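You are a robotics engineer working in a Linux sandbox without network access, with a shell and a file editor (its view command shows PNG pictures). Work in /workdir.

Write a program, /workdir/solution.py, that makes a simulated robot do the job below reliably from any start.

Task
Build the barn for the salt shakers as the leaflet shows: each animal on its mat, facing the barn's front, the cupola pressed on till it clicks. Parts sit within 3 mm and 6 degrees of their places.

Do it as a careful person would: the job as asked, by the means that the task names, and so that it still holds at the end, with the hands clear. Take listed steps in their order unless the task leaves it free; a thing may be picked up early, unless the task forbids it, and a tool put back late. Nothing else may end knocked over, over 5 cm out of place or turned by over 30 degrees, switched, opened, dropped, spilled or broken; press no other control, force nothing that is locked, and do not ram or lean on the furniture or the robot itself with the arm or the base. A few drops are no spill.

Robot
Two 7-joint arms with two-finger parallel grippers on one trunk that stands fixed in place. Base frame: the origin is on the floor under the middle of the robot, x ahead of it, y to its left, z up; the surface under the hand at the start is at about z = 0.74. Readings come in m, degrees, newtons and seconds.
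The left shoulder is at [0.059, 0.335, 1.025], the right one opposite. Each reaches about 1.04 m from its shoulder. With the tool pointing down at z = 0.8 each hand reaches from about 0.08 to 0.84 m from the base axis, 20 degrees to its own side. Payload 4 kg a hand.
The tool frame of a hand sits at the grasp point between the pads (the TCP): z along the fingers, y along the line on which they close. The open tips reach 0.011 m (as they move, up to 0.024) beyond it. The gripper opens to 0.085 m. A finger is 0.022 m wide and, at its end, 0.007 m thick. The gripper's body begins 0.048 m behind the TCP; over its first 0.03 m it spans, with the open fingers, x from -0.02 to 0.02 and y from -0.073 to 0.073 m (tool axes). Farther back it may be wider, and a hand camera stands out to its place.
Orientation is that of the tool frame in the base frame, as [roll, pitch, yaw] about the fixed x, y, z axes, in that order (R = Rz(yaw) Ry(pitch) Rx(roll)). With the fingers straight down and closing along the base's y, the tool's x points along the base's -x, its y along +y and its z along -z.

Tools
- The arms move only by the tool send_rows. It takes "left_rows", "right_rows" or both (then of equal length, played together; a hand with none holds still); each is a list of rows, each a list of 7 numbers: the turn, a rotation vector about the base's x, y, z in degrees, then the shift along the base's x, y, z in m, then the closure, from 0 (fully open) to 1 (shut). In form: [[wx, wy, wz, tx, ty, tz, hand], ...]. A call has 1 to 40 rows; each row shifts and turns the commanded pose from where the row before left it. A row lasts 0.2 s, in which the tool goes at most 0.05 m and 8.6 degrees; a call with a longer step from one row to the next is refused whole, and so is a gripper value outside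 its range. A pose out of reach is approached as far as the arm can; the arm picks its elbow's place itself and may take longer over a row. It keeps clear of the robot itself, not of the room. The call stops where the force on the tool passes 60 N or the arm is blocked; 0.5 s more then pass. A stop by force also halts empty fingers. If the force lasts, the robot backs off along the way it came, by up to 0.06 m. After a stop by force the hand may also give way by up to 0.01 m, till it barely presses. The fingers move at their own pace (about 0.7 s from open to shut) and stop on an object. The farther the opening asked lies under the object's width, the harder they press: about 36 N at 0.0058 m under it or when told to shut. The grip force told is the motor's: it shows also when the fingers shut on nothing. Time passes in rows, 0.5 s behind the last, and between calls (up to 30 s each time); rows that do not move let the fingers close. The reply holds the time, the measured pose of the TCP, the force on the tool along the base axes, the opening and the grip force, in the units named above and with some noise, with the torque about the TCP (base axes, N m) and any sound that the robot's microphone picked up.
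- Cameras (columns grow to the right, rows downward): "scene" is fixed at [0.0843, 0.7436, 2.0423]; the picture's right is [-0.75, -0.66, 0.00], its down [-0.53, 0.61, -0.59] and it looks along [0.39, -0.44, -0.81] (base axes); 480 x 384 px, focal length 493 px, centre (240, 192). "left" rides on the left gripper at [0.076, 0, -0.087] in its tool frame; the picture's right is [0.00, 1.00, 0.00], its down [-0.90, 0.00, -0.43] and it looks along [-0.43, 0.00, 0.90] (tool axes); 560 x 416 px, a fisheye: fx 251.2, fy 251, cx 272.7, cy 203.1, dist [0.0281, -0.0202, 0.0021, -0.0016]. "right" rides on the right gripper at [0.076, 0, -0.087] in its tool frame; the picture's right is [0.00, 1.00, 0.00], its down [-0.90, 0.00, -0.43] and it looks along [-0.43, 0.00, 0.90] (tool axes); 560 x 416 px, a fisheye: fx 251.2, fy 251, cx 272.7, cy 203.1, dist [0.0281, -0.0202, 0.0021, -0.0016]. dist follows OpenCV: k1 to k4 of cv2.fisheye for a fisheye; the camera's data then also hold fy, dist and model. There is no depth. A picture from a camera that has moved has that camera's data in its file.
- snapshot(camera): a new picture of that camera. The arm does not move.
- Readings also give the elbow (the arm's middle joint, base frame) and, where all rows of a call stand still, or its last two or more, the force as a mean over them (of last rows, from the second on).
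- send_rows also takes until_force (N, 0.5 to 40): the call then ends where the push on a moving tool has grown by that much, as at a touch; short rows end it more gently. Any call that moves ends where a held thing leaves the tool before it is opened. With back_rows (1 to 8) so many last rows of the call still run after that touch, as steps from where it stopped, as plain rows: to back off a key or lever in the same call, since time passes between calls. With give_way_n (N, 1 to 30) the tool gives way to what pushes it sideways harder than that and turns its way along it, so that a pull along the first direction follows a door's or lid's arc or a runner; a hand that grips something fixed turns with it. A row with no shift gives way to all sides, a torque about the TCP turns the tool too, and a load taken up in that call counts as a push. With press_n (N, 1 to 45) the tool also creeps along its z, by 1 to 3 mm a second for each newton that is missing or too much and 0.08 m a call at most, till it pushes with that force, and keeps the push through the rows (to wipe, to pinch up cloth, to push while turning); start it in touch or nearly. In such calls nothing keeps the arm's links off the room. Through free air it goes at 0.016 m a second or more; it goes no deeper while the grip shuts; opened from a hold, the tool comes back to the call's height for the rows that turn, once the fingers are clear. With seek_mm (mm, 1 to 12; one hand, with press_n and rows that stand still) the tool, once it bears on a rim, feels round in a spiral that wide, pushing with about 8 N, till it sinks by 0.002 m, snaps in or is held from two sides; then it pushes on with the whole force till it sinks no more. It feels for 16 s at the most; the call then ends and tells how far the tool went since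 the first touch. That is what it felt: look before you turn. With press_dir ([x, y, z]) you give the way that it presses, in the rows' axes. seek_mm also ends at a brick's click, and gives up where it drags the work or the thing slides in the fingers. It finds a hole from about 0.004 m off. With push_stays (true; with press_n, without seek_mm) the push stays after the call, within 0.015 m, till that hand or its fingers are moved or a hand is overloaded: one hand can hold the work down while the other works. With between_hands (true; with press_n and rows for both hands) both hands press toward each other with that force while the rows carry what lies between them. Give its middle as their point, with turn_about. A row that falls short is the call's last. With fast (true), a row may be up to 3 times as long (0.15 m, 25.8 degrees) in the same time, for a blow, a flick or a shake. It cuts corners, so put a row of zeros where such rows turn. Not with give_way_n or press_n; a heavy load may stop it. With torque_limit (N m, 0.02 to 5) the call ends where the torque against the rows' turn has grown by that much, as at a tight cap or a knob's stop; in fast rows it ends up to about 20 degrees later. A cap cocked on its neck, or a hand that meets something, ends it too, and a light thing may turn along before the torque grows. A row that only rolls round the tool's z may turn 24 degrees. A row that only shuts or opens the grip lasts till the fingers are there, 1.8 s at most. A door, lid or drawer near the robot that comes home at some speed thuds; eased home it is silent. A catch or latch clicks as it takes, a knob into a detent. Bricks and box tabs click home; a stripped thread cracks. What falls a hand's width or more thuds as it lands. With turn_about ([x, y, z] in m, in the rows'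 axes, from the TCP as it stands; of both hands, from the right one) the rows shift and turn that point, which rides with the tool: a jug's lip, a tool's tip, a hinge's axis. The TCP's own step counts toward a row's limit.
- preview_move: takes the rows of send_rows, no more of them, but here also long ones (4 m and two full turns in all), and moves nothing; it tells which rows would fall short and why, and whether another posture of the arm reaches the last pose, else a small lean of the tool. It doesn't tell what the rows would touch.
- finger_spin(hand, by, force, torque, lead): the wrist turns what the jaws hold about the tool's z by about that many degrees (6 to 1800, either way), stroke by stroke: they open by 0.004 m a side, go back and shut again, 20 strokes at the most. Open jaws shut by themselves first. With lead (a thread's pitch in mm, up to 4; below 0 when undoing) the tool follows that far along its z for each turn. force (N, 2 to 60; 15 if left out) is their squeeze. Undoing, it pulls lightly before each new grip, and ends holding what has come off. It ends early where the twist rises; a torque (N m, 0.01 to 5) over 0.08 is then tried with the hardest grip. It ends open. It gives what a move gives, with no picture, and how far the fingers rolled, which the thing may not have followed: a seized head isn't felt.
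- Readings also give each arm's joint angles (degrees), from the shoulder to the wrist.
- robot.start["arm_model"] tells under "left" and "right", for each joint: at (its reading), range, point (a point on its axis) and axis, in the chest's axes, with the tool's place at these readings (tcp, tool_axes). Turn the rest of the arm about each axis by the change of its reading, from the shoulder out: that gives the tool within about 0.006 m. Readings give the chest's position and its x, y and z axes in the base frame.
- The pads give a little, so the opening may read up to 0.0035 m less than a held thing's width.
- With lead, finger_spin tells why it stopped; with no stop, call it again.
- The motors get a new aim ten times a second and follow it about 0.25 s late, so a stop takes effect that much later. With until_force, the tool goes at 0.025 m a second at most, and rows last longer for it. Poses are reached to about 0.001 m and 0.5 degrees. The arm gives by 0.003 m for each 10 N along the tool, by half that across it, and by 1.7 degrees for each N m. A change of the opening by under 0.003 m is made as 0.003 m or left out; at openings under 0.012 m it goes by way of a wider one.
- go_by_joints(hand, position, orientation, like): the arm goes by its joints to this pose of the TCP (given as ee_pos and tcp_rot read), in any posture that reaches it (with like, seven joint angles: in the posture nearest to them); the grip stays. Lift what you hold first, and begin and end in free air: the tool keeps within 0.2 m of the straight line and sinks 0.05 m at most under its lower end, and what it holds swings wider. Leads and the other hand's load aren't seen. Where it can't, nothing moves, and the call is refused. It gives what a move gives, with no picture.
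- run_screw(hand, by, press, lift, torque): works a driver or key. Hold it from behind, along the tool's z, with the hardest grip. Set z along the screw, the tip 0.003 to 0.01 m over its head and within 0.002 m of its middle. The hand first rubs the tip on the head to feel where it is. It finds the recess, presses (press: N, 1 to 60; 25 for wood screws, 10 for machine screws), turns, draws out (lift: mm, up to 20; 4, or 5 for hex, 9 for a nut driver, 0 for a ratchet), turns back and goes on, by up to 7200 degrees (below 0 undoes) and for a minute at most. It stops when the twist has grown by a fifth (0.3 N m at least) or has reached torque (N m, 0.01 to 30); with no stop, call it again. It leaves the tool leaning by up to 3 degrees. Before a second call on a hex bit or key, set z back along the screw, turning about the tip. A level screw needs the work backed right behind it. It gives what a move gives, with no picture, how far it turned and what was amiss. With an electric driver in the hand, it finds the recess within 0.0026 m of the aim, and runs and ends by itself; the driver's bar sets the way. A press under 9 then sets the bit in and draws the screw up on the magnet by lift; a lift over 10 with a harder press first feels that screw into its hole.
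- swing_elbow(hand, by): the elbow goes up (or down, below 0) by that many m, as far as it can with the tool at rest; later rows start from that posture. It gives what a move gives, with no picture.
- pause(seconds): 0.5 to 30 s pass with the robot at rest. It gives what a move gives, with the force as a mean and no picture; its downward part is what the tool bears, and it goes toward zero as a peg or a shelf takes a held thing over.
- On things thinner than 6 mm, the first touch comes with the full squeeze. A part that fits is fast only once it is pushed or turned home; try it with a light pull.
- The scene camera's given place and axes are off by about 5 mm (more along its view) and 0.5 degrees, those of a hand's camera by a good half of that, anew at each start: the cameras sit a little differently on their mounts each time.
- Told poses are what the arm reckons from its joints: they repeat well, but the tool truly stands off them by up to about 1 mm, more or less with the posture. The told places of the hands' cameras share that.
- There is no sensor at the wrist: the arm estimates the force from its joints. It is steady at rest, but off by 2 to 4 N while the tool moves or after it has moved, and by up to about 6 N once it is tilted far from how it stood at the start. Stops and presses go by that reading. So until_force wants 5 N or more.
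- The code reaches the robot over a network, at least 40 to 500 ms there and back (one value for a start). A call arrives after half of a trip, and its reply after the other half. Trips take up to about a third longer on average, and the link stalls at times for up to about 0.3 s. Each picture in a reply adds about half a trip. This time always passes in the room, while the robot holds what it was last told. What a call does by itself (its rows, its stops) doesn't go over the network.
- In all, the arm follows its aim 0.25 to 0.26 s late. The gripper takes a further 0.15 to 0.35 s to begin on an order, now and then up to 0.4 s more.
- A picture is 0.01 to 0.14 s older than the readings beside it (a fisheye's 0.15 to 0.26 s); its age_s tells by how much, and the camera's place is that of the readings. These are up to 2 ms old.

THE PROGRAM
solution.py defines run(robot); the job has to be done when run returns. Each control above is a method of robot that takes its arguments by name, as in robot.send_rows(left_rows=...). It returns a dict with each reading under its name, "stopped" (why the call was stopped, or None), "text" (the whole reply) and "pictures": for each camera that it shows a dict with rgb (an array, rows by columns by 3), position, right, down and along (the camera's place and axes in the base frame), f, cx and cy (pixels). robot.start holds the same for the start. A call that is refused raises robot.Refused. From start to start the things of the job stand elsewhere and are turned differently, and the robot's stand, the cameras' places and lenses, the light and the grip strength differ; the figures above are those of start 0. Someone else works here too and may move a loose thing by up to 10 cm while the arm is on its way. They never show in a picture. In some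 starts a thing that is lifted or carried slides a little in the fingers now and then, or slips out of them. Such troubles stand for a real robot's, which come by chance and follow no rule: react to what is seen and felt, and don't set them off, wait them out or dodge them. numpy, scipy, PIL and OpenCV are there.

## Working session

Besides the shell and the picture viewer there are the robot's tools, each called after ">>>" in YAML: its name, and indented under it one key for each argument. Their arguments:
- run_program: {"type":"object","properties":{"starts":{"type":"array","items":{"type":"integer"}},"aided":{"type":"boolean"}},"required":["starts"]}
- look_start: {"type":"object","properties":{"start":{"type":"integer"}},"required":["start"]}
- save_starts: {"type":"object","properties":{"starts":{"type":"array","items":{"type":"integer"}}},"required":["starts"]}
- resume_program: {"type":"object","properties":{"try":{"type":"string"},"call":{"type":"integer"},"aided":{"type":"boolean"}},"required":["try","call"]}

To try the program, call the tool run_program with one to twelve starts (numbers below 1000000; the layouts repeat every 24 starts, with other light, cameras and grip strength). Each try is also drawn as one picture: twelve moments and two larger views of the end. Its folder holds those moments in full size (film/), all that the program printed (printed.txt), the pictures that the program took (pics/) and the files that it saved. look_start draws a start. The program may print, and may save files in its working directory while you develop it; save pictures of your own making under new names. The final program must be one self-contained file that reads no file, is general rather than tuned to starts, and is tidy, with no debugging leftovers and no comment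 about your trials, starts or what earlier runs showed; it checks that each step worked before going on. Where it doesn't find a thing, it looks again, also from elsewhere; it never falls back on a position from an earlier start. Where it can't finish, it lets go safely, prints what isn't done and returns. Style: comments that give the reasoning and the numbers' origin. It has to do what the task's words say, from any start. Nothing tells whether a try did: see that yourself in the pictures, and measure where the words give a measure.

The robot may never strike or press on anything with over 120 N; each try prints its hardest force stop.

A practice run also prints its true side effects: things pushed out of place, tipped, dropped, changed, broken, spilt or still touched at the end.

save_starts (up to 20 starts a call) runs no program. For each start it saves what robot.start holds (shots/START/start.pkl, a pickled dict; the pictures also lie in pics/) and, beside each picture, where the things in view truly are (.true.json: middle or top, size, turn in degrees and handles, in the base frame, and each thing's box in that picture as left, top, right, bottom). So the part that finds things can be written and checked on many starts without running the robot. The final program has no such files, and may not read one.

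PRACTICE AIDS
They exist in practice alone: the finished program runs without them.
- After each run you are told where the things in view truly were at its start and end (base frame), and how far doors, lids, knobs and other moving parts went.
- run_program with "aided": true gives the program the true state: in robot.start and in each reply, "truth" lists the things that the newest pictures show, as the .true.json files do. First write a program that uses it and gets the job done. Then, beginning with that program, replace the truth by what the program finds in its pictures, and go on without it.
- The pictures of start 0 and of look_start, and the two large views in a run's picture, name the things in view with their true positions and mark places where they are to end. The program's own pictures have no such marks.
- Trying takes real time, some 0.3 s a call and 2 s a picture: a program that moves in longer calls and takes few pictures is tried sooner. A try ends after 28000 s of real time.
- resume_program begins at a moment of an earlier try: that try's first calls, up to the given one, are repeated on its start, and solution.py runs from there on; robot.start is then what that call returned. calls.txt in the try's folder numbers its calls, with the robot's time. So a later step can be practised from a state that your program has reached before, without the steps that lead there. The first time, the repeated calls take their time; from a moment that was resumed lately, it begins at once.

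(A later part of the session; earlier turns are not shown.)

```bash
cd /workdir; cat src/i_task.py
```

```text
# ----------------------------------------------------------------------------
# The job.
# ----------------------------------------------------------------------------

Step = collections.namedtuple("Step", "support places")


def step(support, x, y, z, yaws=(0,)):
    return Step(support, [pose(x, y, z, yaw) for yaw in yaws])


LOFT_Z = WALL_HIGH + LOFT_THICK
EITHER_WAY, CROSSWISE, ANY_WAY = (0, 180), (90, -90), range(0, 360, 20)
# The leaflet's steps in their order: what a part stands on, its place in the base's
# frame (x to the right seen from the front, y to the back) and the yaws that fit.
STEPS = {"back wall": step("base", 0, BACK_Y, 0),
         "right end wall": step("base", SIDE, MAT_Y, 0, CROSSWISE),
         "left end wall": step("base", -SIDE, MAT_Y, 0, CROSSWISE),
         "cow": step("base", -STALL, MAT_Y, 0),
         "pig": step("base", 0, MAT_Y, 0),
         "rabbit": step("base", STALL, MAT_Y, 0),
         "right divider": step("base", STALL / 2, MAT_Y, 0, CROSSWISE),
         "left divider": step("base", -STALL / 2, MAT_Y, 0, CROSSWISE),
         "right gate": step("base", STALL, GATE_Y, 0),
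         "middle gate": step("base", 0, GATE_Y, 0),
         "left gate": step("base", -STALL, GATE_Y, 0),
         "loft": step("base", 0, MAT_Y, LOFT_Z, EITHER_WAY),
         "gable": step("loft", 0, MAT_Y + LOFT_SLOT_Y, LOFT_Z),
         "hen": step("loft", -LOFT_MAT, MAT_Y, LOFT_Z),
         "owl": step("loft", LOFT_MAT, MAT_Y, LOFT_Z),
         "rail": step("loft", 0, MAT_Y - LOFT_SLOT_Y, LOFT_Z),
         "roof": step("loft", 0, MAT_Y, LOFT_Z, EITHER_WAY),
         "cupola": step("roof", 0, MAT_Y, LOFT_Z + PLINTH, ANY_WAY),
         "vane": step("cupola", 0, MAT_Y, LOFT_Z + PLINTH + CUPOLA_HIGH)}

# The animals that each of these parts shuts in.
SHUT_IN = {"loft": ("cow", "pig", "rabbit"), "roof": ("hen", "owl")}

TOLERANCE = (3, 6)          # from the task
BARN = Shape(box(296, 132, (-20, 130), RED))        # the room that the barn will take near the table
EASY = 2.8                  # the cost of a carry up to which no better way is looked for


def after(name):
    return list(STEPS)[list(STEPS).index(name) + 1:]


def in_the_way(name, T, site):
    return not Room([(BARN, site)]).clears([(SHAPES[name], T)], ELBOW_ROOM)


def handy(hands, scene, name, T, site):
    """Whether a thing at T is out of the way, and can be fetched with ease when the barn has grown up to its turn."""
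    if in_the_way(name, T, site):
        return False
    before = [part for part in STEPS if part not in (name, *after(name))]
    built = [(BASE, site), *((SHAPES[part], site @ STEPS[part].places[0]) for part in before)]
    room, goals = Room([TABLE, *built, *scene.things([name, "base", *before])]), [site @ place for place in STEPS[name].places]
    if name == "vane":      # it only has to be picked up, by a hand whose fellow can take it from there
        hands = [giver for giver, taker in (hands, hands[::-1]) if Carry([taker], name, goals[0], goals, room).direct()]
        goals = [T]
    plan = Carry(hands, name, T, goals, room).direct()
    return plan is not None and plan.cost < EASY


def parkings(hands, scene, name, site):
    """For one free spot after another, the poses in which a small thing would be handy there."""
    x0, y0, _ = scene.poses[name][:3, 3]
    spots = sorted(scene.spots(22, [name], [(BARN, site)]), key=lambda spot: spot[0] + math.hypot(spot[1] - x0, spot[2] - y0) / 400)
    for _, x, y in spots[:30]:
        places = [pose(x, y, yaw=heading(site) + turn) @ rest for turn in (0, 90, 180, 270) for rest in RESTS[name]]
        yield from filter(None, [[T for T in places if handy(hands, scene, name, T, site)]])


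def sites(scene):
    """Places to build at, best first: facing the robot, where both hands reach all of the barn, with little to clear away."""
    here, fixed = scene.poses["base"], Room(scene.things(("base", *SMALL)))
    small = [Room([(SHAPES[name], scene.poses[name])]) for name in SMALL if name in scene.poses]
    rated = []
    for site in [here, *(pose(x, y, here[2, 3], yaw) for x in range(450, 691, 20) for y in range(-175, 176, 15)
                         for yaw in range(-120, -59, 10))]:
        x, y, turn = site[0, 3], site[1, 3], wrap(heading(site) + 90)
        cost = ((x - 560) / 55) ** 2 + (y / 70) ** 2 + (turn / 25) ** 2 + (site is not here)
        gap = fixed.gap([(BARN, site)], 40) if cost < (7 if site is here else 14) else 0
        if gap > 12:
            crowd = sum(not thing.clears([(BARN, site)], ELBOW_ROOM) for thing in small)
            rated.append((cost + ((40 - gap) / 15) ** 2 + 0.6 * crowd, len(rated), site))
    kept = []
    for _, _, site in sorted(rated):
        if not any(within(site, other, 40, 25) for other in kept):
            kept.append(site)
    return kept


def plan_site(hands, scene):
    """Where to build, and which small things are to wait where."""
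    for site in sites(scene)[:8]:
        future, moves = scene.copy(), []
        for name in SMALL:
            if name not in future.poses or future.fallen(name) or handy(hands, future, name, future.poses[name], site):
                continue
            for places in parkings(hands, future, name, site):
                plan = Carry(hands, name, future.poses[name], places, future.room([name])).direct()
                if plan and plan.cost < EASY:
                    future.add(name, places[plan.goal])
                    moves.append((name, places[plan.goal]))
                    break
            if in_the_way(name, future.poses[name], site):
                break
        else:
            return site, moves
    raise Setback("there is no room to build the barn within reach")


class Builder(Handler):
    """Each step is passed over once it is done, so that after a setback the job is simply begun again."""

    def __init__(self, robot):
        super().__init__(robot)
        self.job, self.done = None, set()
        self.stowings, self.shovings = collections.Counter(), collections.Counter()

    def survey(self):
        for hand in self.hands:
            hand.rise()
        for hand in self.hands:
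            hand.unfold()
        pictures = self.overview()
        for name in RESTS:
            centre, reach = TABLE_MIDDLE, 800
            if name == "leaflet" and "rack" in self.scene.poses:
                # It is only in the way where it stands close behind the rack; farther off, the table's edges mimic it.
                centre, reach = apply(self.scene.poses["rack"], (0, 330, 0))[:2], 300
            if name not in self.scene.poses:
                seen, T = self.scene.search(name, pictures, centre, reach)
                if seen >= THERE:
                    self.scene.enter(name, T)
        # A small thing may be hidden behind another for now, but these are too large for that.
        for name in ("rack", "base", "loft", "roof"):
            if name not in self.scene.poses:
                raise Setback(f"the {name} is nowhere to be seen")

    def draw_in(self):
        """Draw the base nearer, lengthwise. The 18.8 between an end slot and its end are too little
        to lift it by, but they lie 55 farther out than any other hold."""
        scene = self.scene
        T, room, beside = scene.poses["base"], scene.room(["base"]), Room(scene.things(["base"]))
        options = [(grasp.cost + effort(hand.arm, T @ grasp.tool) - far / 100, hand, grasp, end * far * T[:3, 0])
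                   for end in (1, -1) for grasp in self.rated("base", pinches(pose(end * 138.6), 18.8, 6.3, range(-36, 37, 12)))
                   for hand in self.hands for far in (30, 60, 90)]
        for _, hand, grasp, shift in sorted((option for option in options if option[0] < math.inf), key=lambda option: option[0]):
            way = [shifted(T, shift * share) for share in (0, 0.5, 1)]
            if all(beside.clears([(BASE, U)], 5) and tightness(access("base", U, grasp, room)) < math.inf for U in way):
                self.grip("base", lambda: scene.poses["base"], hand, grasp, self.approach("base", hand, grasp))
                scene.remove("base")
                hand.feel(between(hand.aim, shifted(hand.aim, shift), 4, 2), force=20)
                self.release(hand, None)
                return self.inspect("base", self.both_views(hand, [(BASE, scene.poses["base"])]))

    def lay_base(self):
        """Clear a site and bring the base there, with a halt on the way if one hand cannot do it in one go."""
        scene = self.scene
        if not any(Carry(self.hands, "base", scene.poses["base"], [], scene.room(["base"])).takings()):
            self.draw_in()
        site, moves = plan_site(self.hands, scene)
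        if site is scene.poses["base"]:
            site = None
        for name, place in moves:
            self.carry(name, lambda: [place])
        if site is None:
            return
        room = scene.room(["base"])
        if Carry(self.hands, "base", scene.poses["base"], [site], room).direct() is None:
            halts = [pose(x, y, site[2, 3], yaw) for x in (560, 600, 640, 700) for y in (-40, 0, 40) for yaw in range(0, 360, 20)]
            halts = [T for T in halts if room.clears([(BASE, raised(T, 20))], 15)]
            self.carry("base", lambda: halts)
        self.carry("base", lambda: [site])

    def nearest_place(self, name):
        """The place of a part that is nearest to where it is, and how far off it is, as a share of the tolerance."""
        base, T, middle = self.scene.poses["base"], self.scene.poses[name], pose(*SHAPES[name].middle)
        places = [base @ place for place in STEPS[name].places]
        if name == "cupola":
            places = [places[0] @ pose(yaw=heading(inv(places[0]) @ T))]
        return min(((place, max(np.divide(apart(place @ middle, T @ middle), TOLERANCE))) for place in places), key=lambda p: p[1])

    def in_place(self, name):
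        """Tabs leave no play, but an animal or the vane is set again unless it is right by more than the
        measuring errs (1 mm, 2 degrees), or by a little less with each try. After four, a near miss is left and told at the end."""
        tries = self.deliveries[name, STEPS[name].support]
        limit = 2.5 if tries >= 4 else 0.56 + 0.11 * tries if name in (*ANIMALS, "vane") else 1
        return name in self.scene.poses and self.nearest_place(name)[1] <= limit

    def stow(self, name):
        """Bring a part to where it can wait and be fetched well: to its slots in the rack, or onto free table. Tell whether that could be done."""
        scene = self.scene
        if name in RACK_PLACES:
            support, options = "rack", [lambda: [scene.rack_place(name)]]
        else:
            support, options = None, (places.copy for places in itertools.islice(parkings(self.hands, scene, name, scene.poses["base"]), 0, 12, 4))
        for goals in options if self.stowings[name] < 3 else ():
            plan = self.plan(name, goals())
            if plan:
                self.stowings[name] += 1
                self.carry(name, goals, support, plan)
                return True
        return False

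    def height(self, name):
        return apply(self.scene.poses[name], SHAPES[name].middle)[2]

    def strays(self, names):
        """Of these parts, the topmost first, those that are knocked out of their slots or have got in the barn's way."""
        poses = self.scene.poses
        return sorted((name for name in names if name in poses and not self.scene.supports[name] and (
            name in RACK_PLACES or name in SMALL and in_the_way(name, poses[name], poses["base"]))), key=self.height, reverse=True)

    def hindrances(self, name):
        """What to stow if a part has no way to its place: strays, the part itself,
        small things close beside it, and then later plates that already stand there."""
        scene, site = self.scene, self.scene.poses["base"]
        yield from self.strays(after(name))
        if scene.fallen(name) and name in (*SMALL, *RACK_PLACES) or name in SMALL and not handy(self.hands, scene, name, scene.poses[name], site):
            yield name
        itself = Room([(SHAPES[name], scene.poses[name])])
        yield from (other for other in after(name) if other in SMALL and other in scene.poses and not scene.supports[other]
                    and not itself.clears([(SHAPES[other], scene.poses[other])], ELBOW_ROOM))
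        yield from (part for part in reversed(after(name)) if part in RACK_PLACES and scene.supports[part] == STEPS[part].support
                    and any(within(scene.poses[part], T, 70, 181) for T in (scene.poses[name], site @ STEPS[name].places[0])))

    def make_way(self, name):
        """Do one thing that may give a part a way to its place; tell whether there was any."""
        if any(map(self.stow, self.hindrances(name))):
            return True
        self.shovings[name] += 1
        return not self.scene.supports[name] and self.shovings[name] <= 5 and self.shove(name)

    def audit(self, names):
        """See that some animals have not been brushed since they were set; look closer at any that seems to have moved."""
        poses = self.scene.poses
        pictures = self.look_round([(SHAPES[name], poses[name]) for name in names], 2)
        for name in names:
            earlier = inv(poses["base"]) @ poses[name]
            self.inspect(name, pictures)
            if within(poses["base"] @ earlier, poses[name], 1.5, 3):
                poses[name] = poses["base"] @ earlier
            else:
                self.inspect(name, self.look_round([(SHAPES[name], poses[name])], 2))
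            if not self.in_place(name):
                raise Setback(f"the {name} has been pushed out of its place")

    def fit_in(self, name):
        scene, (support, places) = self.scene, STEPS[name]

        def goals():
            return [scene.poses["base"] @ place for place in places]
        if name not in scene.poses:
            self.find(name)
        if not self.in_place(name):
            for stray in self.strays(after(name)):
                if not scene.fallen(name) or self.height(stray) > self.height(name):
                    self.stow(stray)
            if name in SHUT_IN:
                self.audit(SHUT_IN[name])
            while not (plan := self.plan(name, goals())) and self.make_way(name):
                pass
            # At the last, a way will do on which the fingers may just graze a neighbour.
            self.carry(name, goals, support, plan or self.plan(name, goals(), least=0))
        if not self.in_place(name):
            raise Setback(f"the {name} is not quite in its place")
        place, error = self.nearest_place(name)
        scene.supports[name] = support
        if error <= 1 and name not in (*ANIMALS, "vane"):
            scene.poses[name] = place       # its slots hold it more exactly than it can be measured

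    def click_on(self):
        """Press the cupola over its peg's catch. That takes some 20 N, at which it
        would slide in a grip, so the shut fingertips push on its top."""
        def tool(yaw, lean):
            # Leaning, the tips push with the outer edge of one finger, which is 6.6 thick.
            top = pose(*apply(self.scene.poses["cupola"], (0, 0, CUPOLA_HIGH)), yaw, roll=lean)
            return top @ pose(y=6.6 * np.sign(lean), z=tip_reach(0)) @ DOWN

        def cost(hand, stance):
            return effort(hand.arm, tool(*stance)) + abs(stance[1]) / 25 + apart(hand.aim, tool(*stance))[1] / 500
        stances = itertools.product(range(0, 360, 30), range(-24, 25, 6))
        hand, stance = min(itertools.product(self.hands, stances), key=lambda option: cost(*option))
        self.rest(self.other(hand))
        self.travel(hand, raised(tool(*stance), 25), 0)
        self.confirm("cupola", [self.picture(hand)])
        clicks = self.link.clicks
        hand.move(raised(tool(*stance), 10), 5)
        hand.feel(between(hand.aim, raised(tool(*stance), -3), 2, 2))
        for force in (30, 38, 45):
            hand.press(force)
            if self.link.clicks > clicks:
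                break
        else:
            print("The cupola was pressed on with 45 N, but no click was heard.")
        # The push leaves the commanded pose up to 30 under the tool.
        hand.send(between(hand.aim, raised(hand.aim, 50), 5, 2))
        hand.aim = hand.pose

    def once(self, job, work):
        self.job = job
        if job not in self.done:
            work()
            self.done.add(job)

    def assemble(self):
        self.once("search for the parts", self.survey)
        self.once("base", self.lay_base)
        for name in STEPS:
            self.job = name
            self.fit_in(name)
            if name == "cupola":
                self.once("cupola's click", self.click_on)

    def build(self):
        setback, setbacks = None, collections.Counter()
        while setbacks[self.job] < 14:
            try:
                if setback:
                    self.recover(setback)
                self.assemble()
                break
            except Setback as new:
                print(f"Setback with the {self.job}: {new}.")
                setback = new
                setbacks[self.job] += 1
            except Lost as loss:
                print(f"Giving up: {loss}.")
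                break
        for hand in self.hands:
            with contextlib.suppress(Setback):
                if hand.load:
                    self.set_down(hand)
        for hand in self.hands:
            with contextlib.suppress(Setback):
                self.withdraw(hand)
        left = [name for name in STEPS if "base" not in self.scene.poses or name not in self.scene.poses
                or self.nearest_place(name)[1] > 1] + ["cupola's click"] * ("cupola's click" not in self.done)
        print("Not done: the " + ", the ".join(left) + "." if left else "The barn is built.")


def run(robot):
    Builder(robot).build()
```

```bash
cd /workdir; awk '$1>=84 && $1<=97' runs/026_start97/log.txt | cut -c1-240; sed -n 80,100p runs/026_start97/calls.txt | cut -c1-200; ls runs/026_start97/pics | head -80; ls runs/026_start97/film
```

```text
  84  256.0 refit base True p0.95 moved [ 0.5  0.8  0.  -0. ] at [811.    1.6 760.  -21.6]
  84  256.0 GRIP base right tip [-83.2   6.1  -3.1] w 74.2 lean 24 open 76 margin 8.0
  85  258.3    . r 4  [721.8   5.4 842.8] F [-1.8 -0.4 -2.5] w76.0 q [  30   60   27   53  -49   62 -109] 
  86  262.3    . r 16 {'until_force': 7} [732.5  32.7 778.1] F [-0.9  0.5 -2.3] w76.0 q [  30   68   27   48  -51   58 -110] 
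  87  262.3 refit base True p0.93 moved [ 0.5 -0.1  0.  -0. ] at [811.5   1.3 760.  -21.7]
  88  264.5    . r 4  [732.5  32.6 778.2] F [-1.   0.5 -2.2] w76.0 q [  30   68   27   48  -51   58 -110] 
  89  266.1    . r 4  [734.9  31.5 778.8] F [-0.6 -0.3 -1.9] w76.0 q [  30   68   27   48  -51   58 -109] 
  90  268.6    . r 8 {'until_force': 7} [735.   31.9 771.4] F [-2.4 -0.1  0.1] w76.0 q [  30   69   26   48  -51   57 -109] stopped in row 8 (right hand): the force on the tool changed by as much as was asked; the commanded pose now lies on
  91  269.6    . r 1  [734.9  31.6 771.9] F [-2.1  0.1 -1.5] w76.0 q [  30   69   26   48  -51   57 -109] 
  92  271.7    . r 1  [734.7  32.7 772.6] F [-5.2  0.6  0.9] w74.0 q [  30   68   26   48  -52   57 -109] 
  93  273.7    . r 5 {'until_force': 20} [735.   32.  787.2] F [-0.5 -0.6 -7.4] w74.0 q [  30   67   27   48  -51   58 -110] 
  94  282.4    . r 40  [611.3  45.4 938.1] F [-1.3 -0.2 -1. ] w52.4 q [44 43 10 65  5 57 41] stopped in row 40 (right hand): the held thing left the tool; the commanded pose is now the measured one
  95  284.2    . r pause  [611.3  45.6 938.3] F [-0.1 -0.9 -1.2] w0.0 q [44 43 10 65  5 57 41] heard: thud
  95  284.2 !! lay_base the base has slipped out of the fingers
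  95  284.2 !!!!! RECOVER base the base has slipped out of the fingers
  96  286.0    . r pause  [611.3  45.6 938.3] F [-0.1 -0.8 -1.1] w0.0 q [44 43 10 65  5 57 41] 
  97  287.8    . r 5  [ 611.3   45.1 1007.8] F [-0.8  0.5 -1.6] w0.0 q [43 41  9 57  5 68 42] 
80 242.7 s snapshot
81 249.8 s send_rows
82 251.4 s send_rows
83 256.0 s send_rows
84 256.3 s snapshot
85 258.3 s send_rows
86 262.3 s send_rows
87 262.6 s snapshot
88 264.5 s send_rows
89 266.1 s send_rows
90 268.6 s send_rows
91 269.6 s send_rows
92 271.7 s send_rows
93 273.7 s send_rows
94 282.4 s send_rows
95 284.2 s pause
96 286.0 s pause
97 287.8 s send_rows
98 292.8 s send_rows
99 298.0 s send_rows
100 298.3 s snapshot
000_left.json
000_left.png
000_right.json
000_right.png
000_scene.json
000_scene.png
009_left.json
009_left.png
011_left.json
011_left.png
014_left.json
014_left.png
020_right.json
020_right.png
023_right.json
023_right.png
026_right.json
026_right.png
029_right.json
029_right.png
033_right.json
033_right.png
044_left.json
044_left.png
045_right.json
045_right.png
051_left.json
051_left.png
052_right.json
052_right.png
058_right.json
058_right.png
069_left.json
069_left.png
070_right.json
070_right.png
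076_left.json
076_left.png
077_right.json
077_right.png
081_right.json
081_right.png
093_left.json
093_left.png
094_right.json
094_right.png
102_left.json
102_left.png
103_right.json
103_right.png
108_right.json
108_right.png
111_right.json
111_right.png
127_left.json
127_left.png
129_left.json
129_left.png
133_right.json
133_right.png
136_right.json
136_right.png
139_right.json
139_right.png
146_left.json
146_left.png
148_left.json
148_left.png
151_right.json
151_right.png
155_left.json
155_left.png
158_left.json
158_left.png
168_right.json
168_right.png
169_left.json
169_left.png
174_right.json
174_right.png
00_0s.png
01_27s.png
02_96s.png
03_137s.png
04_171s.png
05_250s.png
06_316s.png
07_494s.png
08_612s.png
09_756s.png
10_1064s.png
11_1171s.png
```

```bash
cd /workdir; cat src/e_arm.py; cat src/f_grasps.py
```

```text
# ----------------------------------------------------------------------------
# The arms: what they reach, how they get round things, and the calls that move them.
# ----------------------------------------------------------------------------


class Setback(Exception):
    """Something went wrong that a new look and another try may put right."""


class Missing(Setback):
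    """A thing is not where it was thought to be. `last` is its last known pose, if it is not in the scene."""

    def __init__(self, name, why, last=None):
        super().__init__(f"the {name} {why}")
        self.name, self.last = name, last


class Lost(Exception):
    """A part is not on the table any more, as far as all searching can tell."""


DOWN = pose(pitch=180)      # a tool that points down, with its camera on the robot's side
REACH = 731                 # shoulder to wrist; 735 would be the stretched arm
CRUISE_GAP = 20             # kept on the way: errors of a far look (3) and of a fast row (5), with room to spare
LOADED_GAP = 28             # and room for a load to slide down in the fingers
NARROW_GAP = 11             # those errors alone, for where there is no other way
NEAR_GAP = 3                # kept in slow, straight moves among things that were seen from close by


def coordinates(T, near):
    """Position, lean (a level rotation vector) and yaw of a tool, with the yaw within half a turn of `near`."""
    axis = np.cross((0, 0, -1), T[:3, 2])
    lean = axis / (norm(axis) + 1e-12) * angle((0, 0, -1), T[:3, 2])
    yaw = heading(spin(-lean) @ T[:3, :3] @ DOWN[:3, :3])
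    return np.array([*T[:3, 3], *lean[:2], near + wrap(yaw - near)])


def tool_at(c):
    return frame(c[:3], spin((c[3], c[4], 0))) @ pose(yaw=c[5]) @ DOWN


class Arm:
    """An arm's geometry, reckoned with the elbow up. The robot swings it outward, which only gives more room."""

    def __init__(self, side):
        self.sign = 1 if side == "left" else -1
        self.shoulder = np.array([59, 335 * self.sign, 1025])
        self.home = pose(370, 490 * self.sign, 1110, 150 * self.sign) @ DOWN     # over the top of anything on the table

    def wrist(self, T):
        """The wrist's centre, from the shoulder."""
        return T[:3, 3] - WRIST_BACK * T[:3, 2] - self.shoulder

    def joints(self, T):
        x, y, z = self.wrist(T)
        span = min(max(math.hypot(x, y, z), 200), UPPER_ARM + FOREARM - 1e-6)
        bearing, rise = math.degrees(math.atan2(y, x)), math.degrees(math.atan2(z, math.hypot(x, y)))
        j2 = 90 - rise - math.degrees(math.acos((UPPER_ARM ** 2 + span ** 2 - FOREARM ** 2) / (2 * UPPER_ARM * span)))
        j4 = math.degrees(math.acos((span ** 2 - UPPER_ARM ** 2 - FOREARM ** 2) / (2 * UPPER_ARM * FOREARM)))
        R = pose(yaw=bearing, pitch=j2 + j4)[:3, :3].T @ T[:3, :3]
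        j5, j6, j7 = (math.degrees(math.atan2(*p)) for p in
                      ((R[1, 2], R[0, 2]), (math.hypot(R[0, 2], R[1, 2]), R[2, 2]), (-R[2, 1], R[2, 0])))
        return [-self.sign * bearing, j2, 0, j4, self.sign * j5, j6, self.sign * j7]

    def ease(self, T):
        """1 for a pose well within all limits, 0 at the edge of one, below 0 beyond it. The joints' ranges are
        cut by what the elbow's outward swing takes; the wrist stays off the trunk and over the table."""
        wrist = self.wrist(T)
        span, (x, y, _) = norm(wrist), wrist + self.shoulder
        if span > REACH:
            return -1
        j5, j6, j7 = self.joints(T)[4:]
        return min(1, (REACH - span) / 50, (span - 280) / 50, (x - 220) / 50, (630 - abs(y)) / 40, (y * self.sign + 260) / 80,
                   (125 - abs(j5)) / 30, (j6 - 10) / 15, (113 - j6) / 10, (j7 + 150) / 25, (172 - j7) / 25)

    def links(self, T):
        j1, j2, _, j4 = self.joints(T)[:4]
        upper = pose(*self.shoulder, -self.sign * j1, j2)
        return list(zip(LINKS, (upper, upper @ pose(z=UPPER_ARM, pitch=j4))))

    def coordinates(self, T, j7=None):
        """A tool's coordinates, with the yaw counted in whole turns as the last joint has to make them."""
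        j1, *_, usual = self.joints(T)
        return coordinates(T, self.sign * (180 - j1 - (usual if j7 is None else j7)))

    def leg(self, a, b, step):
        """Poses between two sets of coordinates, drawn in toward the shoulder where they are out of reach."""
        count = math.ceil(max(norm((b - a)[:3]) / step, (norm((b - a)[3:5]) + abs(b[5] - a[5])) / 8))
        poses = [tool_at(a + (b - a) * (i + 1) / count) for i in range(count)]
        return [shifted(T, self.wrist(T) * min(REACH / norm(self.wrist(T)) - 1, 0)) for T in poses]

    def route(self, start, goal, body, room, cruising, j7=None):
        """The lowest clear way, as three lists of poses: straight up, across, straight down. None if there is none."""
        a, b = self.coordinates(start, j7), self.coordinates(goal)
        rising, sinking = (min(NEAR_GAP, room.gap(body(T), NEAR_GAP + 1) - 1) for T in (start, goal))

        def clear(poses, gap):
            return all(room.clears(body(T), gap) and self.joints(T)[5] < 115 and norm(self.wrist(T)) > 255 for T in poses)
        for level in np.arange(min(a[2], b[2]), max(a[2], b[2]) + 250, 25):
            top, over = (np.r_[c[:2], max(c[2], level), c[3:]] for c in (a, b))
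            up, across, down = self.leg(a, top, 15), self.leg(top, over, 36), self.leg(over, b, 15)
            if clear((up[-1:] or [start]) + across[::-1], cruising) and clear(up, rising) and clear(down, sinking):
                return up, across, down
        return None


class Link:
    """The line to the robot, with its latest readings."""

    def __init__(self, robot):
        self.robot, self.reading = robot, robot.start
        self.clicks = 0

    def call(self, control, **arguments):
        try:
            self.reading = getattr(self.robot, control)(**arguments)
        except self.robot.Refused as refusal:
            raise Setback(f"the robot refused {control}: {refusal}") from None
        self.clicks += any(line.startswith("heard") and ("snap" in line or "click" in line)
                           for line in self.reading["text"].splitlines())
        return self.reading


class Hand:
    """One hand: its commanded pose and opening, its camera, and the thing that it holds."""

    def __init__(self, link, side):
        self.link, self.side, self.arm = link, side, Arm(side)
        self.aim, self.opening = self.pose, OPEN
        self.mount = MOUNT
        self.load = self.grasp = None       # the name of what it holds, and how

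    def read(self, key):
        return self.link.reading[f"{self.side}_{key}"]

    @property
    def pose(self):
        return pose(*np.multiply(self.read("ee_pos"), 1000), *self.read("tcp_rot")[::-1])

    @property
    def width(self):
        return min(1000 * self.read("width"), OPEN)

    @property
    def flipped(self):
        """Whether the wrist has bent through straight to its other side, where its joints' stops are not as reckoned."""
        return self.read("joint angles")[5] < 0

    @property
    def held(self):
        """The load's pose in the tool frame."""
        return inv(self.grasp.tool)

    def body(self, T, width=None, load=None):
        """All that moves with the tool, at a pose of it: as it is now, or with another opening and (shape, pose) load."""
        if width is None:
            width, load = self.width, self.load and (SHAPES[self.load], self.held)
        things = [(gripper(round(width)), T), (WRIST, T), *self.arm.links(T)]
        return [(load[0], T @ load[1]), *things] if load else things

    def check_load(self, path=()):
        """The thinnest thing held is 3 thick, so fingers that are nearer than 1.2 are empty.
        On a path, the hand goes on for about two rows after it has lost its load."""
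        if self.load and self.width < 1.2:
            name, self.load, path = self.load, None, path or [self.pose]
            row = np.argmin([apart(T, self.pose)[0] for T in path])
            raise Missing(name, "has slipped out of the fingers", path[max(row - 2, 0)] @ self.held)

    def send(self, path, **options):
        """Go through poses, one a row, and tell why the move was stopped, or None."""
        closure = min(max(1 - self.opening / OPEN, 0), 1)
        rows = [[*turn_between(A, B), *(B[:3, 3] - A[:3, 3]) / 1000, closure] for A, B in zip([self.aim, *path], path)]
        for first in range(0, len(rows), 40):
            reply = self.link.call("send_rows", **{f"{self.side}_rows": np.array(rows[first:first + 40]).tolist()}, **options)
            self.aim = self.pose if reply["stopped"] else path[:first + 40][-1]
            if "left the tool" in (reply["stopped"] or ""):
                self.link.call("pause", seconds=1)      # the fingers take 0.7 s to shut
            self.check_load(path)
            if reply["stopped"]:
                return reply["stopped"]
        return None

    def follow(self, path):
        """Go through free air and come to rest; three still rows let the lag run out."""
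        goal = path[-1]
        for _ in range(3):
            stopped = self.send([*path, goal, goal, goal])
            if stopped:
                raise Setback(f"the {self.side} hand was stopped: {stopped}")
            off, turned = apart(self.pose, goal)
            if off < 1.6 and turned < 0.8:
                return
            self.aim = self.pose
            if off > 12 or turned > 6:
                break
            path = between(self.aim, goal, 10, 4)
        raise Setback(f"the {self.side} hand stays {off:.0f} mm and {turned:.0f} degrees off its aim")

    def move(self, goal, step=20):
        self.follow(between(self.aim, goal, step, step / 5))

    def feel(self, path, force=7):
        """Go slowly along a straight path until the tool meets something; tell whether it did.
        The force reading wanders by 2 to 4 N in a move, so less than 7 would stop it for nothing."""
        start, way = self.aim, path[-1][:3, 3] - self.aim[:3, 3]
        if not self.send([*path, path[-1]], until_force=force):
            return False
        # After a touch the commanded pose lies on the path, as far along as the tool got.
        self.aim = shifted(start, way * ((self.pose - start)[:3, 3] @ way) / (way @ way))
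        return True

    def press(self, force, **options):
        """Push straight down for three seconds."""
        self.send([self.aim] * 15, press_n=force, press_dir=[0, 0, -1], **options)
        self.aim = self.pose

    def rise(self):
        """Go straight up to the height of the home, or as far as the arm can."""
        self.send(between(self.aim, raised(self.aim, max(self.arm.home[2, 3] - self.aim[2, 3], 1)), 40, 8))

    def unfold(self):
        """Go home by the joints, elbow up. That way is not straight, so the hand has to be high up."""
        home = self.arm.home
        self.link.call("go_by_joints", hand=self.side, position=(home[:3, 3] / 1000).tolist(), like=self.arm.joints(home),
                       orientation=Rotation.from_matrix(home[:3, :3]).as_euler("xyz", degrees=True).tolist())
        self.aim = self.pose

    def open_to(self, opening):
        """An opening of 0 grips: the fingers stop on what is between them."""
        self.opening = opening
        self.send([self.aim])

    def snapshot(self):
        """The camera's data, and the tool's pose that goes with them."""
        data = self.link.robot.snapshot(camera=self.side)["pictures"][self.side]
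        u, _, v = np.linalg.svd(np.c_[data["right"], data["down"], data["along"]])
        return data, frame(1000 * np.array(data["position"]), u @ v) @ inv(MOUNT)

    def picture(self, shot=None):
        data, tool = shot or self.snapshot()
        return Picture(data, tool @ self.mount, [(gripper(round(self.width)), tool)])

    def calibrate(self, shots):
        """Find how the camera sits from the open fingers, which stay put in pictures while all else blurs away."""
        data = {**shots[0][0], "rgb": np.mean([data["rgb"] for data, _ in shots], axis=0)}
        found = fit([(gripper(OPEN), np.eye(4))], DOWN, [Picture(data, DOWN @ MOUNT, [])],
                    freedom=(3, 3, 3, 1, 1, 1), levels=(8, 4, 2, 1))
        self.mount = inv(found.pose) @ DOWN @ MOUNT


# ----------------------------------------------------------------------------
# Grasps, in each thing's own frame.
# ----------------------------------------------------------------------------

FEEL_FROM = 8       # a felt grasp is approached to this height, and from there straight down


class Grasp(collections.namedtuple("Grasp", "tool width cost up settled", defaults=(None, None))):
    """The tool's pose with the fingers shut on a width. A felt grasp takes a thing by so little that its depth
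    is found by touch; `up` is the way out of it. One that tips the thing as it closes turns into `settled`."""

    @property
    def felt(self):
        return self.up is not None

    def ready(self, rise=FEEL_FROM):
        return shifted(self.tool, rise * self.up) if self.felt else self.tool


FROM_ABOVE, ALL_ROUND = range(-90, 91, 15), range(-180, 180, 20)


def bites(centre, width, past, turns=(0,), sides=(0,), leans=FROM_ABOVE, cost=0):
    """Grasps whose fingertips go `past` a centre, closing along y turned by `turns` and tipped by `sides`."""
    return [Grasp(pose(*centre, turn, roll=side) @ pose(pitch=-lean) @ pose(yaw=flip) @ DOWN @ pose(z=past - tip_reach(width)),
                  width, cost + abs(side) / 40 + abs(lean) / 300)
            for turn, side, lean, flip in itertools.product(turns, sides, leans, (0, 180))]


def pinches(top, width, depth, leans, cost=0):
    """Felt grasps that close along x, with the pads' lowest edge at a depth under the level frame `top`
    and the middle of what they touch right under it. The pads' ends are flat to 7.9 either side;
    as they lean, that middle moves out to their low corner."""
    grasps = []
    for lean, flip in itertools.product(leans, (90, -90)):
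        tips = top @ pose(z=-depth, roll=lean) @ pose(y=7.9 * np.sign(lean))
        tips = shifted(tips, -top[:3, 1] * (inv(top) @ tips)[1, 3] * max(1 - abs(lean) / (4.5 * depth), 0))
        grasps.append(Grasp(tips @ pose(yaw=flip) @ DOWN @ pose(z=-tip_reach(width)), width, cost + abs(lean) / 60, top[:3, 2]))
    return grasps


def plate_bites(offsets, heights, thickness):
    """Bites on a plate's faces, with the fingertips down to one of some heights: the first is the firmest."""
    return [grasp for x in offsets for rank, z in enumerate(heights)
            for grasp in bites((x, 0, z + 7), thickness, 7, cost=abs(x) / 100 + 0.3 * rank)]


def tipping_bites(offsets, z, top, thickness):
    """Bites that tip a plate about its foot, as its slots allow, which gains 7 of reach for each degree.
    Tipped about any other line, it would jerk the loose rack and topple its neighbours."""
    return [Grasp(pose(roll=side) @ bite.tool, thickness + 2 * top * math.sin(math.radians(abs(side))),
< truncated lines 304-322 >
...90, 90), (56, 68), 8) + tipping_bites((0, -30, 30, -60, 60), 68, 89, 8),
    END_WALL: plate_bites((0, -18, 18), (62, 72), 8),
    DIVIDER: plate_bites((0, -14, 14), (22, 35), 8),
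    # A gate's faces leave the fingers little room beside the animal. By its ends it is taken from the front, away from the walls.
    GATE: plate_bites((0, -19, 19, -23, 23), (6, 17), 6) + bites((0, -7, 15), 67.6, 9, turns=(90,), leans=(*FROM_ABOVE, -7, 7, -11, 11)),
    GABLE: plate_bites((0,), (72, 82), 6) + tipping_bites((0,), 82, 108.5, 6),
    RAIL: plate_bites((0, -12, 12, -16, 16, -68, 68), (3, 9), 6),
    LOFT: bites((0, 0, 13), 10, 10, turns=(90,)) + bites((0, 0, 16), 10, 8, turns=(90,), cost=0.3)
    + bites((0, 0, 16), 40, 8, cost=0.9),
    ROOF: bites((0, 0, 130), 32, 10, turns=(90,)) + bites((0, 0, 133), 32, 7, turns=(0, 90), cost=0.2)
    + bites((0, 0, 135), 32, 5, turns=(0, 90), cost=0.5),
    # The knuckles stand 32 proud of the pads and the walls only 37 from a mat's middle: outer animals go by the head.
    COW: bites((0, 5, 30.2), 29.5, 12, turns=(90,)) + bites((0, -17.9, 46.4), 23.7, 5, sides=(18,))
    + bites((0, -17.9, 46.4), 23.7, 9, sides=(18,), cost=-0.2),
    PIG: bites((0, 2, 22.8), 30, 15, turns=(90,)) + bites((0, 2, 22.8), 30, 7, turns=(90,), cost=0.3),
    RABBIT: bites((0, -5.7, 66), 19.6, 15, turns=(90,)) + bites((0, -5.7, 66), 19.6, 7, turns=(90,), cost=0.3)
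    + bites((0, -7.5, 59), 5.8, 8, sides=(-15,), cost=0.8),
    HEN: bites((0, -12.8, 54.6), 15.8, 15, turns=(90,)) + bites((0, -12.8, 54.6), 15.8, 7, turns=(90,), cost=0.3),
    OWL: bites((0, 2.5, 27.4), 40.4, 13, turns=(90,)) + bites((0, 2.5, 27.4), 40.4, 5, turns=(90,), cost=0.3)
    + bites((0, 0, 50), 34.7, 3, turns=(90, 60, 120), cost=0.8),
    CUPOLA: bites((0, 0, 23), 32, 16, turns=range(0, 180, 30)),
    # Lying, the vane is taken by its collar; standing, by its stem with the arrow between the pads, or else by the arrow.
    VANE: vane_pinches(VANE_ROLL) + vane_pinches(-VANE_ROLL) + bites((0, 0, 13), 5.4, 5) + bites((-15, 0, ARROW_Z), 3, 8, cost=1.5)
    + bites((-19, 0, ARROW_Z), 3, 6, cost=1.7) + bites((17, 0, ARROW_Z), 3, 7, cost=2),
}


def edge_pinches(spots, thickness):
    """A plate that lies flat is taken by two opposite edges, at spots (x, z, width, turn from the plate's x)."""
    return [grasp for (x, z, width, turn), side in itertools.product(spots, (1, -1)) for grasp in
            pinches(pose(x, side * thickness / 2, z, roll=-90 * side) @ pose(yaw=turn), width, thickness, (-20, 0, 20))]


def rim_bites(spots, thickness):
    """A plate that leans on something is taken by whichever edge stands free, at spots (x, z)."""
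    return [grasp for x, z in spots for grasp in bites((x, 0, z), thickness, 6, leans=ALL_ROUND, cost=0.5)]


def clasps(shape, centre):
    """Bites from all sides on a rounded thing, wherever the pads meet it at nearly opposite points."""
    grasps, skin = [], shape.skin(2.5)
    for bite in bites(centre, OPEN, 6, range(0, 180, 45), range(-60, 91, 30), ALL_ROUND):
        tips = bite.tool @ pose(z=tip_reach(OPEN))
        points = apply(inv(tips), skin)
        points = points[(np.abs(points[:, 0]) < 11) & (points[:, 2] < 0)]
        low, high = points[:, 1].min(), points[:, 1].max()
        a, b = points[points[:, 1] < low + 1].mean(0), points[points[:, 1] > high - 1].mean(0)
        askew, width = angle(b - a, (0, 1, 0)), high - low
        # Within 15 degrees the pads hold even if their friction is only 0.3.
        if askew < 15 and width < 72 and max(a[2], b[2]) < -2:
            grasps.append(Grasp(tips @ pose(y=(low + high) / 2, z=-tip_reach(width)), width, 0.5 + askew / 15))
    return grasps


@functools.lru_cache(maxsize=None)
def spare_grasps(shape):
    """More grasps, for a thing that has fallen. Plates wider than the hand have only their tabs to pinch."""
    if shape in (*ANIMALS.values(), CUPOLA):
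        return clasps(shape, shape.skin(2.5).mean(0))
    return {
        BACK_WALL: edge_pinches([(x, -13, 30, 0) for x in (-STALL, STALL)], 8)
        + rim_bites([(-116, 45), (116, 45), (0, 12), (0, 77)], 8),
        END_WALL: edge_pinches([(0, z, 72, 0) for z in (30, 45)], 8) + rim_bites([(-24, 45), (24, 45), (0, 4)], 8),
        DIVIDER: edge_pinches([(0, z, 72, 0) for z in (12, 25)], 8) + rim_bites([(-24, 25), (24, 25), (0, 4)], 8),
        GATE: edge_pinches([(0, 12, 67.6, 0), (-27, 14, 28, 90), (27, 14, 28, 90)], 6) + rim_bites([(-22, 14), (22, 14), (0, 2)], 6),
        GABLE: edge_pinches([(x, -13, 30, 0) for x in (-50, 50)], 6) + rim_bites([(-70, 35), (70, 35), (0, 12)], 6),
        RAIL: edge_pinches([(x, 11, 22, 90) for x in (0, -77, 77)], 6) + rim_bites([(-73, 11), (73, 11), (0, 8)], 6),
        LOFT: [grasp for x, y in ((-126, 0), (126, 0), (0, -39), (0, 39)) for grasp in
               bites((x, y, -6), LOFT_THICK, 6, sides=(90,), leans=ALL_ROUND, cost=-1.5)],
        ROOF: [grasp for x in (-EAVE_X, EAVE_X) for y in (-36, 0, 36) for grasp in
               bites((x, y, 6), 16, 3, turns=(90,), leans=ALL_ROUND, cost=0.5)],
        VANE: rim_bites([(-20, ARROW_Z), (18, ARROW_Z)], 3),
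    }.get(shape, [])


# ----------------------------------------------------------------------------
# The choice of hand and grasp.
# ----------------------------------------------------------------------------

Access = collections.namedtuple("Access", "opening margin retreat")
# A hand's share of a carry: it takes the thing to the goal with this index, or to a meeting, where it hands it over.
Plan = collections.namedtuple("Plan", "cost hand grasp goal meeting then", defaults=(None, None))

CLEAR = 16          # lifted by this, a part's tabs (10) are well out of their slots
HOVER = 26          # and from this height they still clear them after a slide in the fingers
LEAST_GAP = 1.5     # three times what a close look errs by


def bare_hand(tool, width):
    return [(gripper(round(width)), tool), (WRIST, tool)]


def access(name, T, grasp, room):
    """How the fingers best get to and from a grasp on a thing at T, or None: their opening, the
    least gap on the way, and how far back along the tool the hand is free to open fully."""
    tool, itself = T @ grasp.ready(), Room([] if name == "base" else [(SHAPES[name], T)])

    def hand(width, back):
        return bare_hand(tool @ pose(z=-back), width)
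    # Shut to within 2 of the thing on either side, the fingers must not have met another part of it yet.
    if not (itself.clears(hand(grasp.width + 4, 0), 1) and room.clears(hand(grasp.width, 0), 0)):
        return None
    margin, opening = 0, None
    # Under 13 the gripper would open by way of a wider opening. The base's slots leave 1 of play a side.
    for width in (grasp.width + 2.1,) if name == "base" else np.clip(grasp.width + np.array([7, 10, 14, 20]), 13, OPEN):
        way = [part for back in (0, 8, 18, 30, 45) for part in hand(width, back)]
        least = itself.gap(way, room.gap(way, 8))
        if least > margin:
            margin, opening = least, width
    retreat = next((back for back in (70, 90, 120) if opening and room.clears(hand(OPEN, back), 15)), None)
    return Access(opening, margin, retreat) if retreat else None


def tightness(way, least=LEAST_GAP):
    return (max(7 - way.margin, 0) / 4) ** 2 if way and way.margin > least else math.inf


def effort(arm, tool):
    """What speaks against working with the tool there: little ease, or much lean."""
    lean = angle(tool[:3, 2], (0, 0, -1))
    if lean > 66 or arm.ease(tool) < 0:
        return math.inf
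    ease = min(arm.ease(tool), arm.ease(raised(tool, 30)), arm.ease(tool @ pose(z=-70)) + 0.1)
    return 1 - ease + (lean / 50) ** 2 if ease >= 0 else math.inf


def hover(name, goal, room):
    """Where a thing waits over its goal: a little to one side if it would else brush past a neighbour."""
    def clearance(T):
        return room.gap([(SHAPES[name], T)], 5.5)
    return max((raised(goal, HOVER) @ pose(x, y) for x, y in ((0, 0), (0, -7), (7, 0), (-7, 0), (0, 7))), key=clearance)


class Carry:
    """The ways to carry a thing from its start to one of some goals. A holder has it in its fingers already."""

    def __init__(self, hands, name, start, goals, room, grasps=None, holder=None, least=LEAST_GAP):
        self.hands, self.name, self.start, self.goals, self.room, self.holder = hands, name, start, goals, room, holder
        self.grasps = ([holder.grasp._replace(up=None)] if holder else []) + (grasps or GRASPS[SHAPES[name]])
        self.tightness = functools.lru_cache(maxsize=None)(lambda index, number: tightness(
            access(name, start if number is None else goals[number], self.grasps[index], room), least))

    def takings(self):
        """(cost, grasp's index, hand) wherever a hand reaches a grasp at the start."""
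        if self.holder:
            yield 0, 0, self.holder
            return
        for (index, grasp), hand in itertools.product(enumerate(self.grasps), self.hands):
            tool = self.start @ grasp.tool
            cost = grasp.cost + effort(hand.arm, tool)
            if cost < math.inf:
                # Stretched farther than 815, an arm may be blocked when it tries to raise the base's 5 N.
                yield cost + 4 * (self.name == "base" and norm((tool[:3, 3] - hand.arm.shoulder)[:2]) > 815), index, hand

    def passable(self, hand, grasp, start, end):
        body = functools.partial(hand.body, width=grasp.width, load=(SHAPES[self.name], inv(grasp.tool)))
        return hand.arm.route(start @ grasp.tool, end @ grasp.tool, body, self.room, LOADED_GAP) is not None

    def direct(self):
        """The best plan for one hand, or None."""
        options = [(cost + effort(hand.arm, goal @ self.grasps[index].tool), index, number, hand)
                   for cost, index, hand in self.takings() for number, goal in enumerate(self.goals)]
        best, plan = math.inf, None
        for cost, index, number, hand in sorted(options, key=lambda option: option[0]):
            if cost >= best:
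                break
            cost += self.tightness(index, None)
            if cost < best and cost + self.tightness(index, number) < best and self.passable(
                    hand, self.grasps[index], raised(self.start, CLEAR), hover(self.name, self.goals[number], self.room)):
                best = cost + self.tightness(index, number)
                plan = Plan(best, hand, self.grasps[index], number)
        return plan

    def relayed(self, spots):
        """A plan in which one hand picks the thing up and the other takes it over above one of some spots, or None."""
        puttings = [(grasp.cost + effort(hand.arm, goal @ grasp.tool), index, number, hand)
                    for index, grasp in enumerate(self.grasps) if not (grasp.felt or grasp.settled)
                    for number, goal in enumerate(self.goals) for hand in self.hands]

        def best(options, tight):
            reached = sorted((option for option in options if option[0] < math.inf), key=lambda option: option[0])
            rated = ((option[0] + tight(*option[1:-1]), *option[1:]) for option in reached[:400])
            return list(itertools.islice((option for option in rated if option[0] < math.inf), 80))
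        pairs = []
        for (taking, first, giver), (putting, second, number, taker) in itertools.product(
                best(self.takings(), lambda index: self.tightness(index, None)), best(puttings, self.tightness)):
            # The wrists need some 65 degrees between them; beyond 125 the tools would have to lean too far.
            spread = angle(self.grasps[first].tool[:3, 2], self.grasps[second].tool[:3, 2])
            if giver is not taker and 65 < spread < 125:
                pairs.append((taking + putting + (spread / 70) ** 2, first, second, number, giver, taker))
        crowding = functools.lru_cache(maxsize=None)(lambda i, j: self.crowding(self.grasps[i], self.grasps[j]))
        roomy = ((cost + crowding(first, second), first, second, *rest)
                 for cost, first, second, *rest in sorted(pairs, key=lambda pair: pair[0])[:600])
        roomy = itertools.islice((pair for pair in roomy if pair[0] < math.inf), 40)
        for cost, first, second, number, giver, taker in sorted(roomy, key=lambda pair: pair[0]):
            plan = Plan(cost, giver, self.grasps[first], number, None, Plan(cost, taker, self.grasps[second], number))
            meeting = self.meeting(plan, spots)
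            if meeting is not None:
                return plan._replace(meeting=meeting)
        return None

    def crowding(self, given, taken):
        """What speaks against both hands holding the thing at once: one has to get in, and the other out."""
        cost = tightness(access(self.name, np.eye(4), taken, Room(bare_hand(given.tool, given.width))))
        if cost == math.inf:
            return cost
        return cost + tightness(access(self.name, np.eye(4), given._replace(up=None), Room(bare_hand(taken.tool, taken.width))))

    def meeting(self, plan, spots):
        """The thing's pose for a handover: low over free table, with each hand coming down from its own side."""
        shares, shape = (plan, plan.then), SHAPES[self.name]
        a, b = (share.grasp.tool[:3, 2] for share in shares)
        up, leftward = -unit(a + b), plan.hand.arm.sign * unit(b - a)
        square = inv(frame(shape.middle, np.c_[np.cross(leftward, up), leftward, up]))
        options = []
        for yaw, pitch, roll in itertools.product((0, -30, 30, -60, 60), (0, -25), (0, -20, 20)):
            turned = pose(yaw=yaw, pitch=pitch, roll=roll) @ square
            lowest = TABLE_Z - apply(turned, shape.corners)[:, 2].min()
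            for (crowded, x, y), high in itertools.product(spots, (70, 140, 230)):
                T = shifted(turned, (x, y, lowest + high))
                cost = crowded / 2 + high / 150 + effort(plan.hand.arm, T @ plan.grasp.tool)
                if cost < math.inf:
                    options.append((cost + effort(plan.then.hand.arm, T @ plan.then.grasp.tool), len(options), T))
        for _, _, T in sorted(option for option in options if option[0] < math.inf)[:150]:
            there, back = ([share.hand.body(T @ share.grasp.tool @ pose(z=-by), OPEN) for share in shares] for by in (0, 70))
            # Drawn back, each hand has to get straight up past the other one.
            ups = [[(part, raised(U, up)) for part, U in body[:2] for up in (40, 80, 120, 160)] for body in back]
            if (self.room.clears([(shape, T), *there[0], *there[1], *back[0], *back[1]], LOADED_GAP)
                    and all(Room(there[i][2:]).clears(there[1 - i], 40) and Room(there[i]).clears(ups[1 - i], 5) for i in (0, 1))
                    and self.passable(plan.hand, plan.grasp, raised(self.start, CLEAR), T)
                    and self.passable(plan.then.hand, plan.then.grasp, T, hover(self.name, self.goals[plan.goal], self.room))):
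                return T
        return None
```

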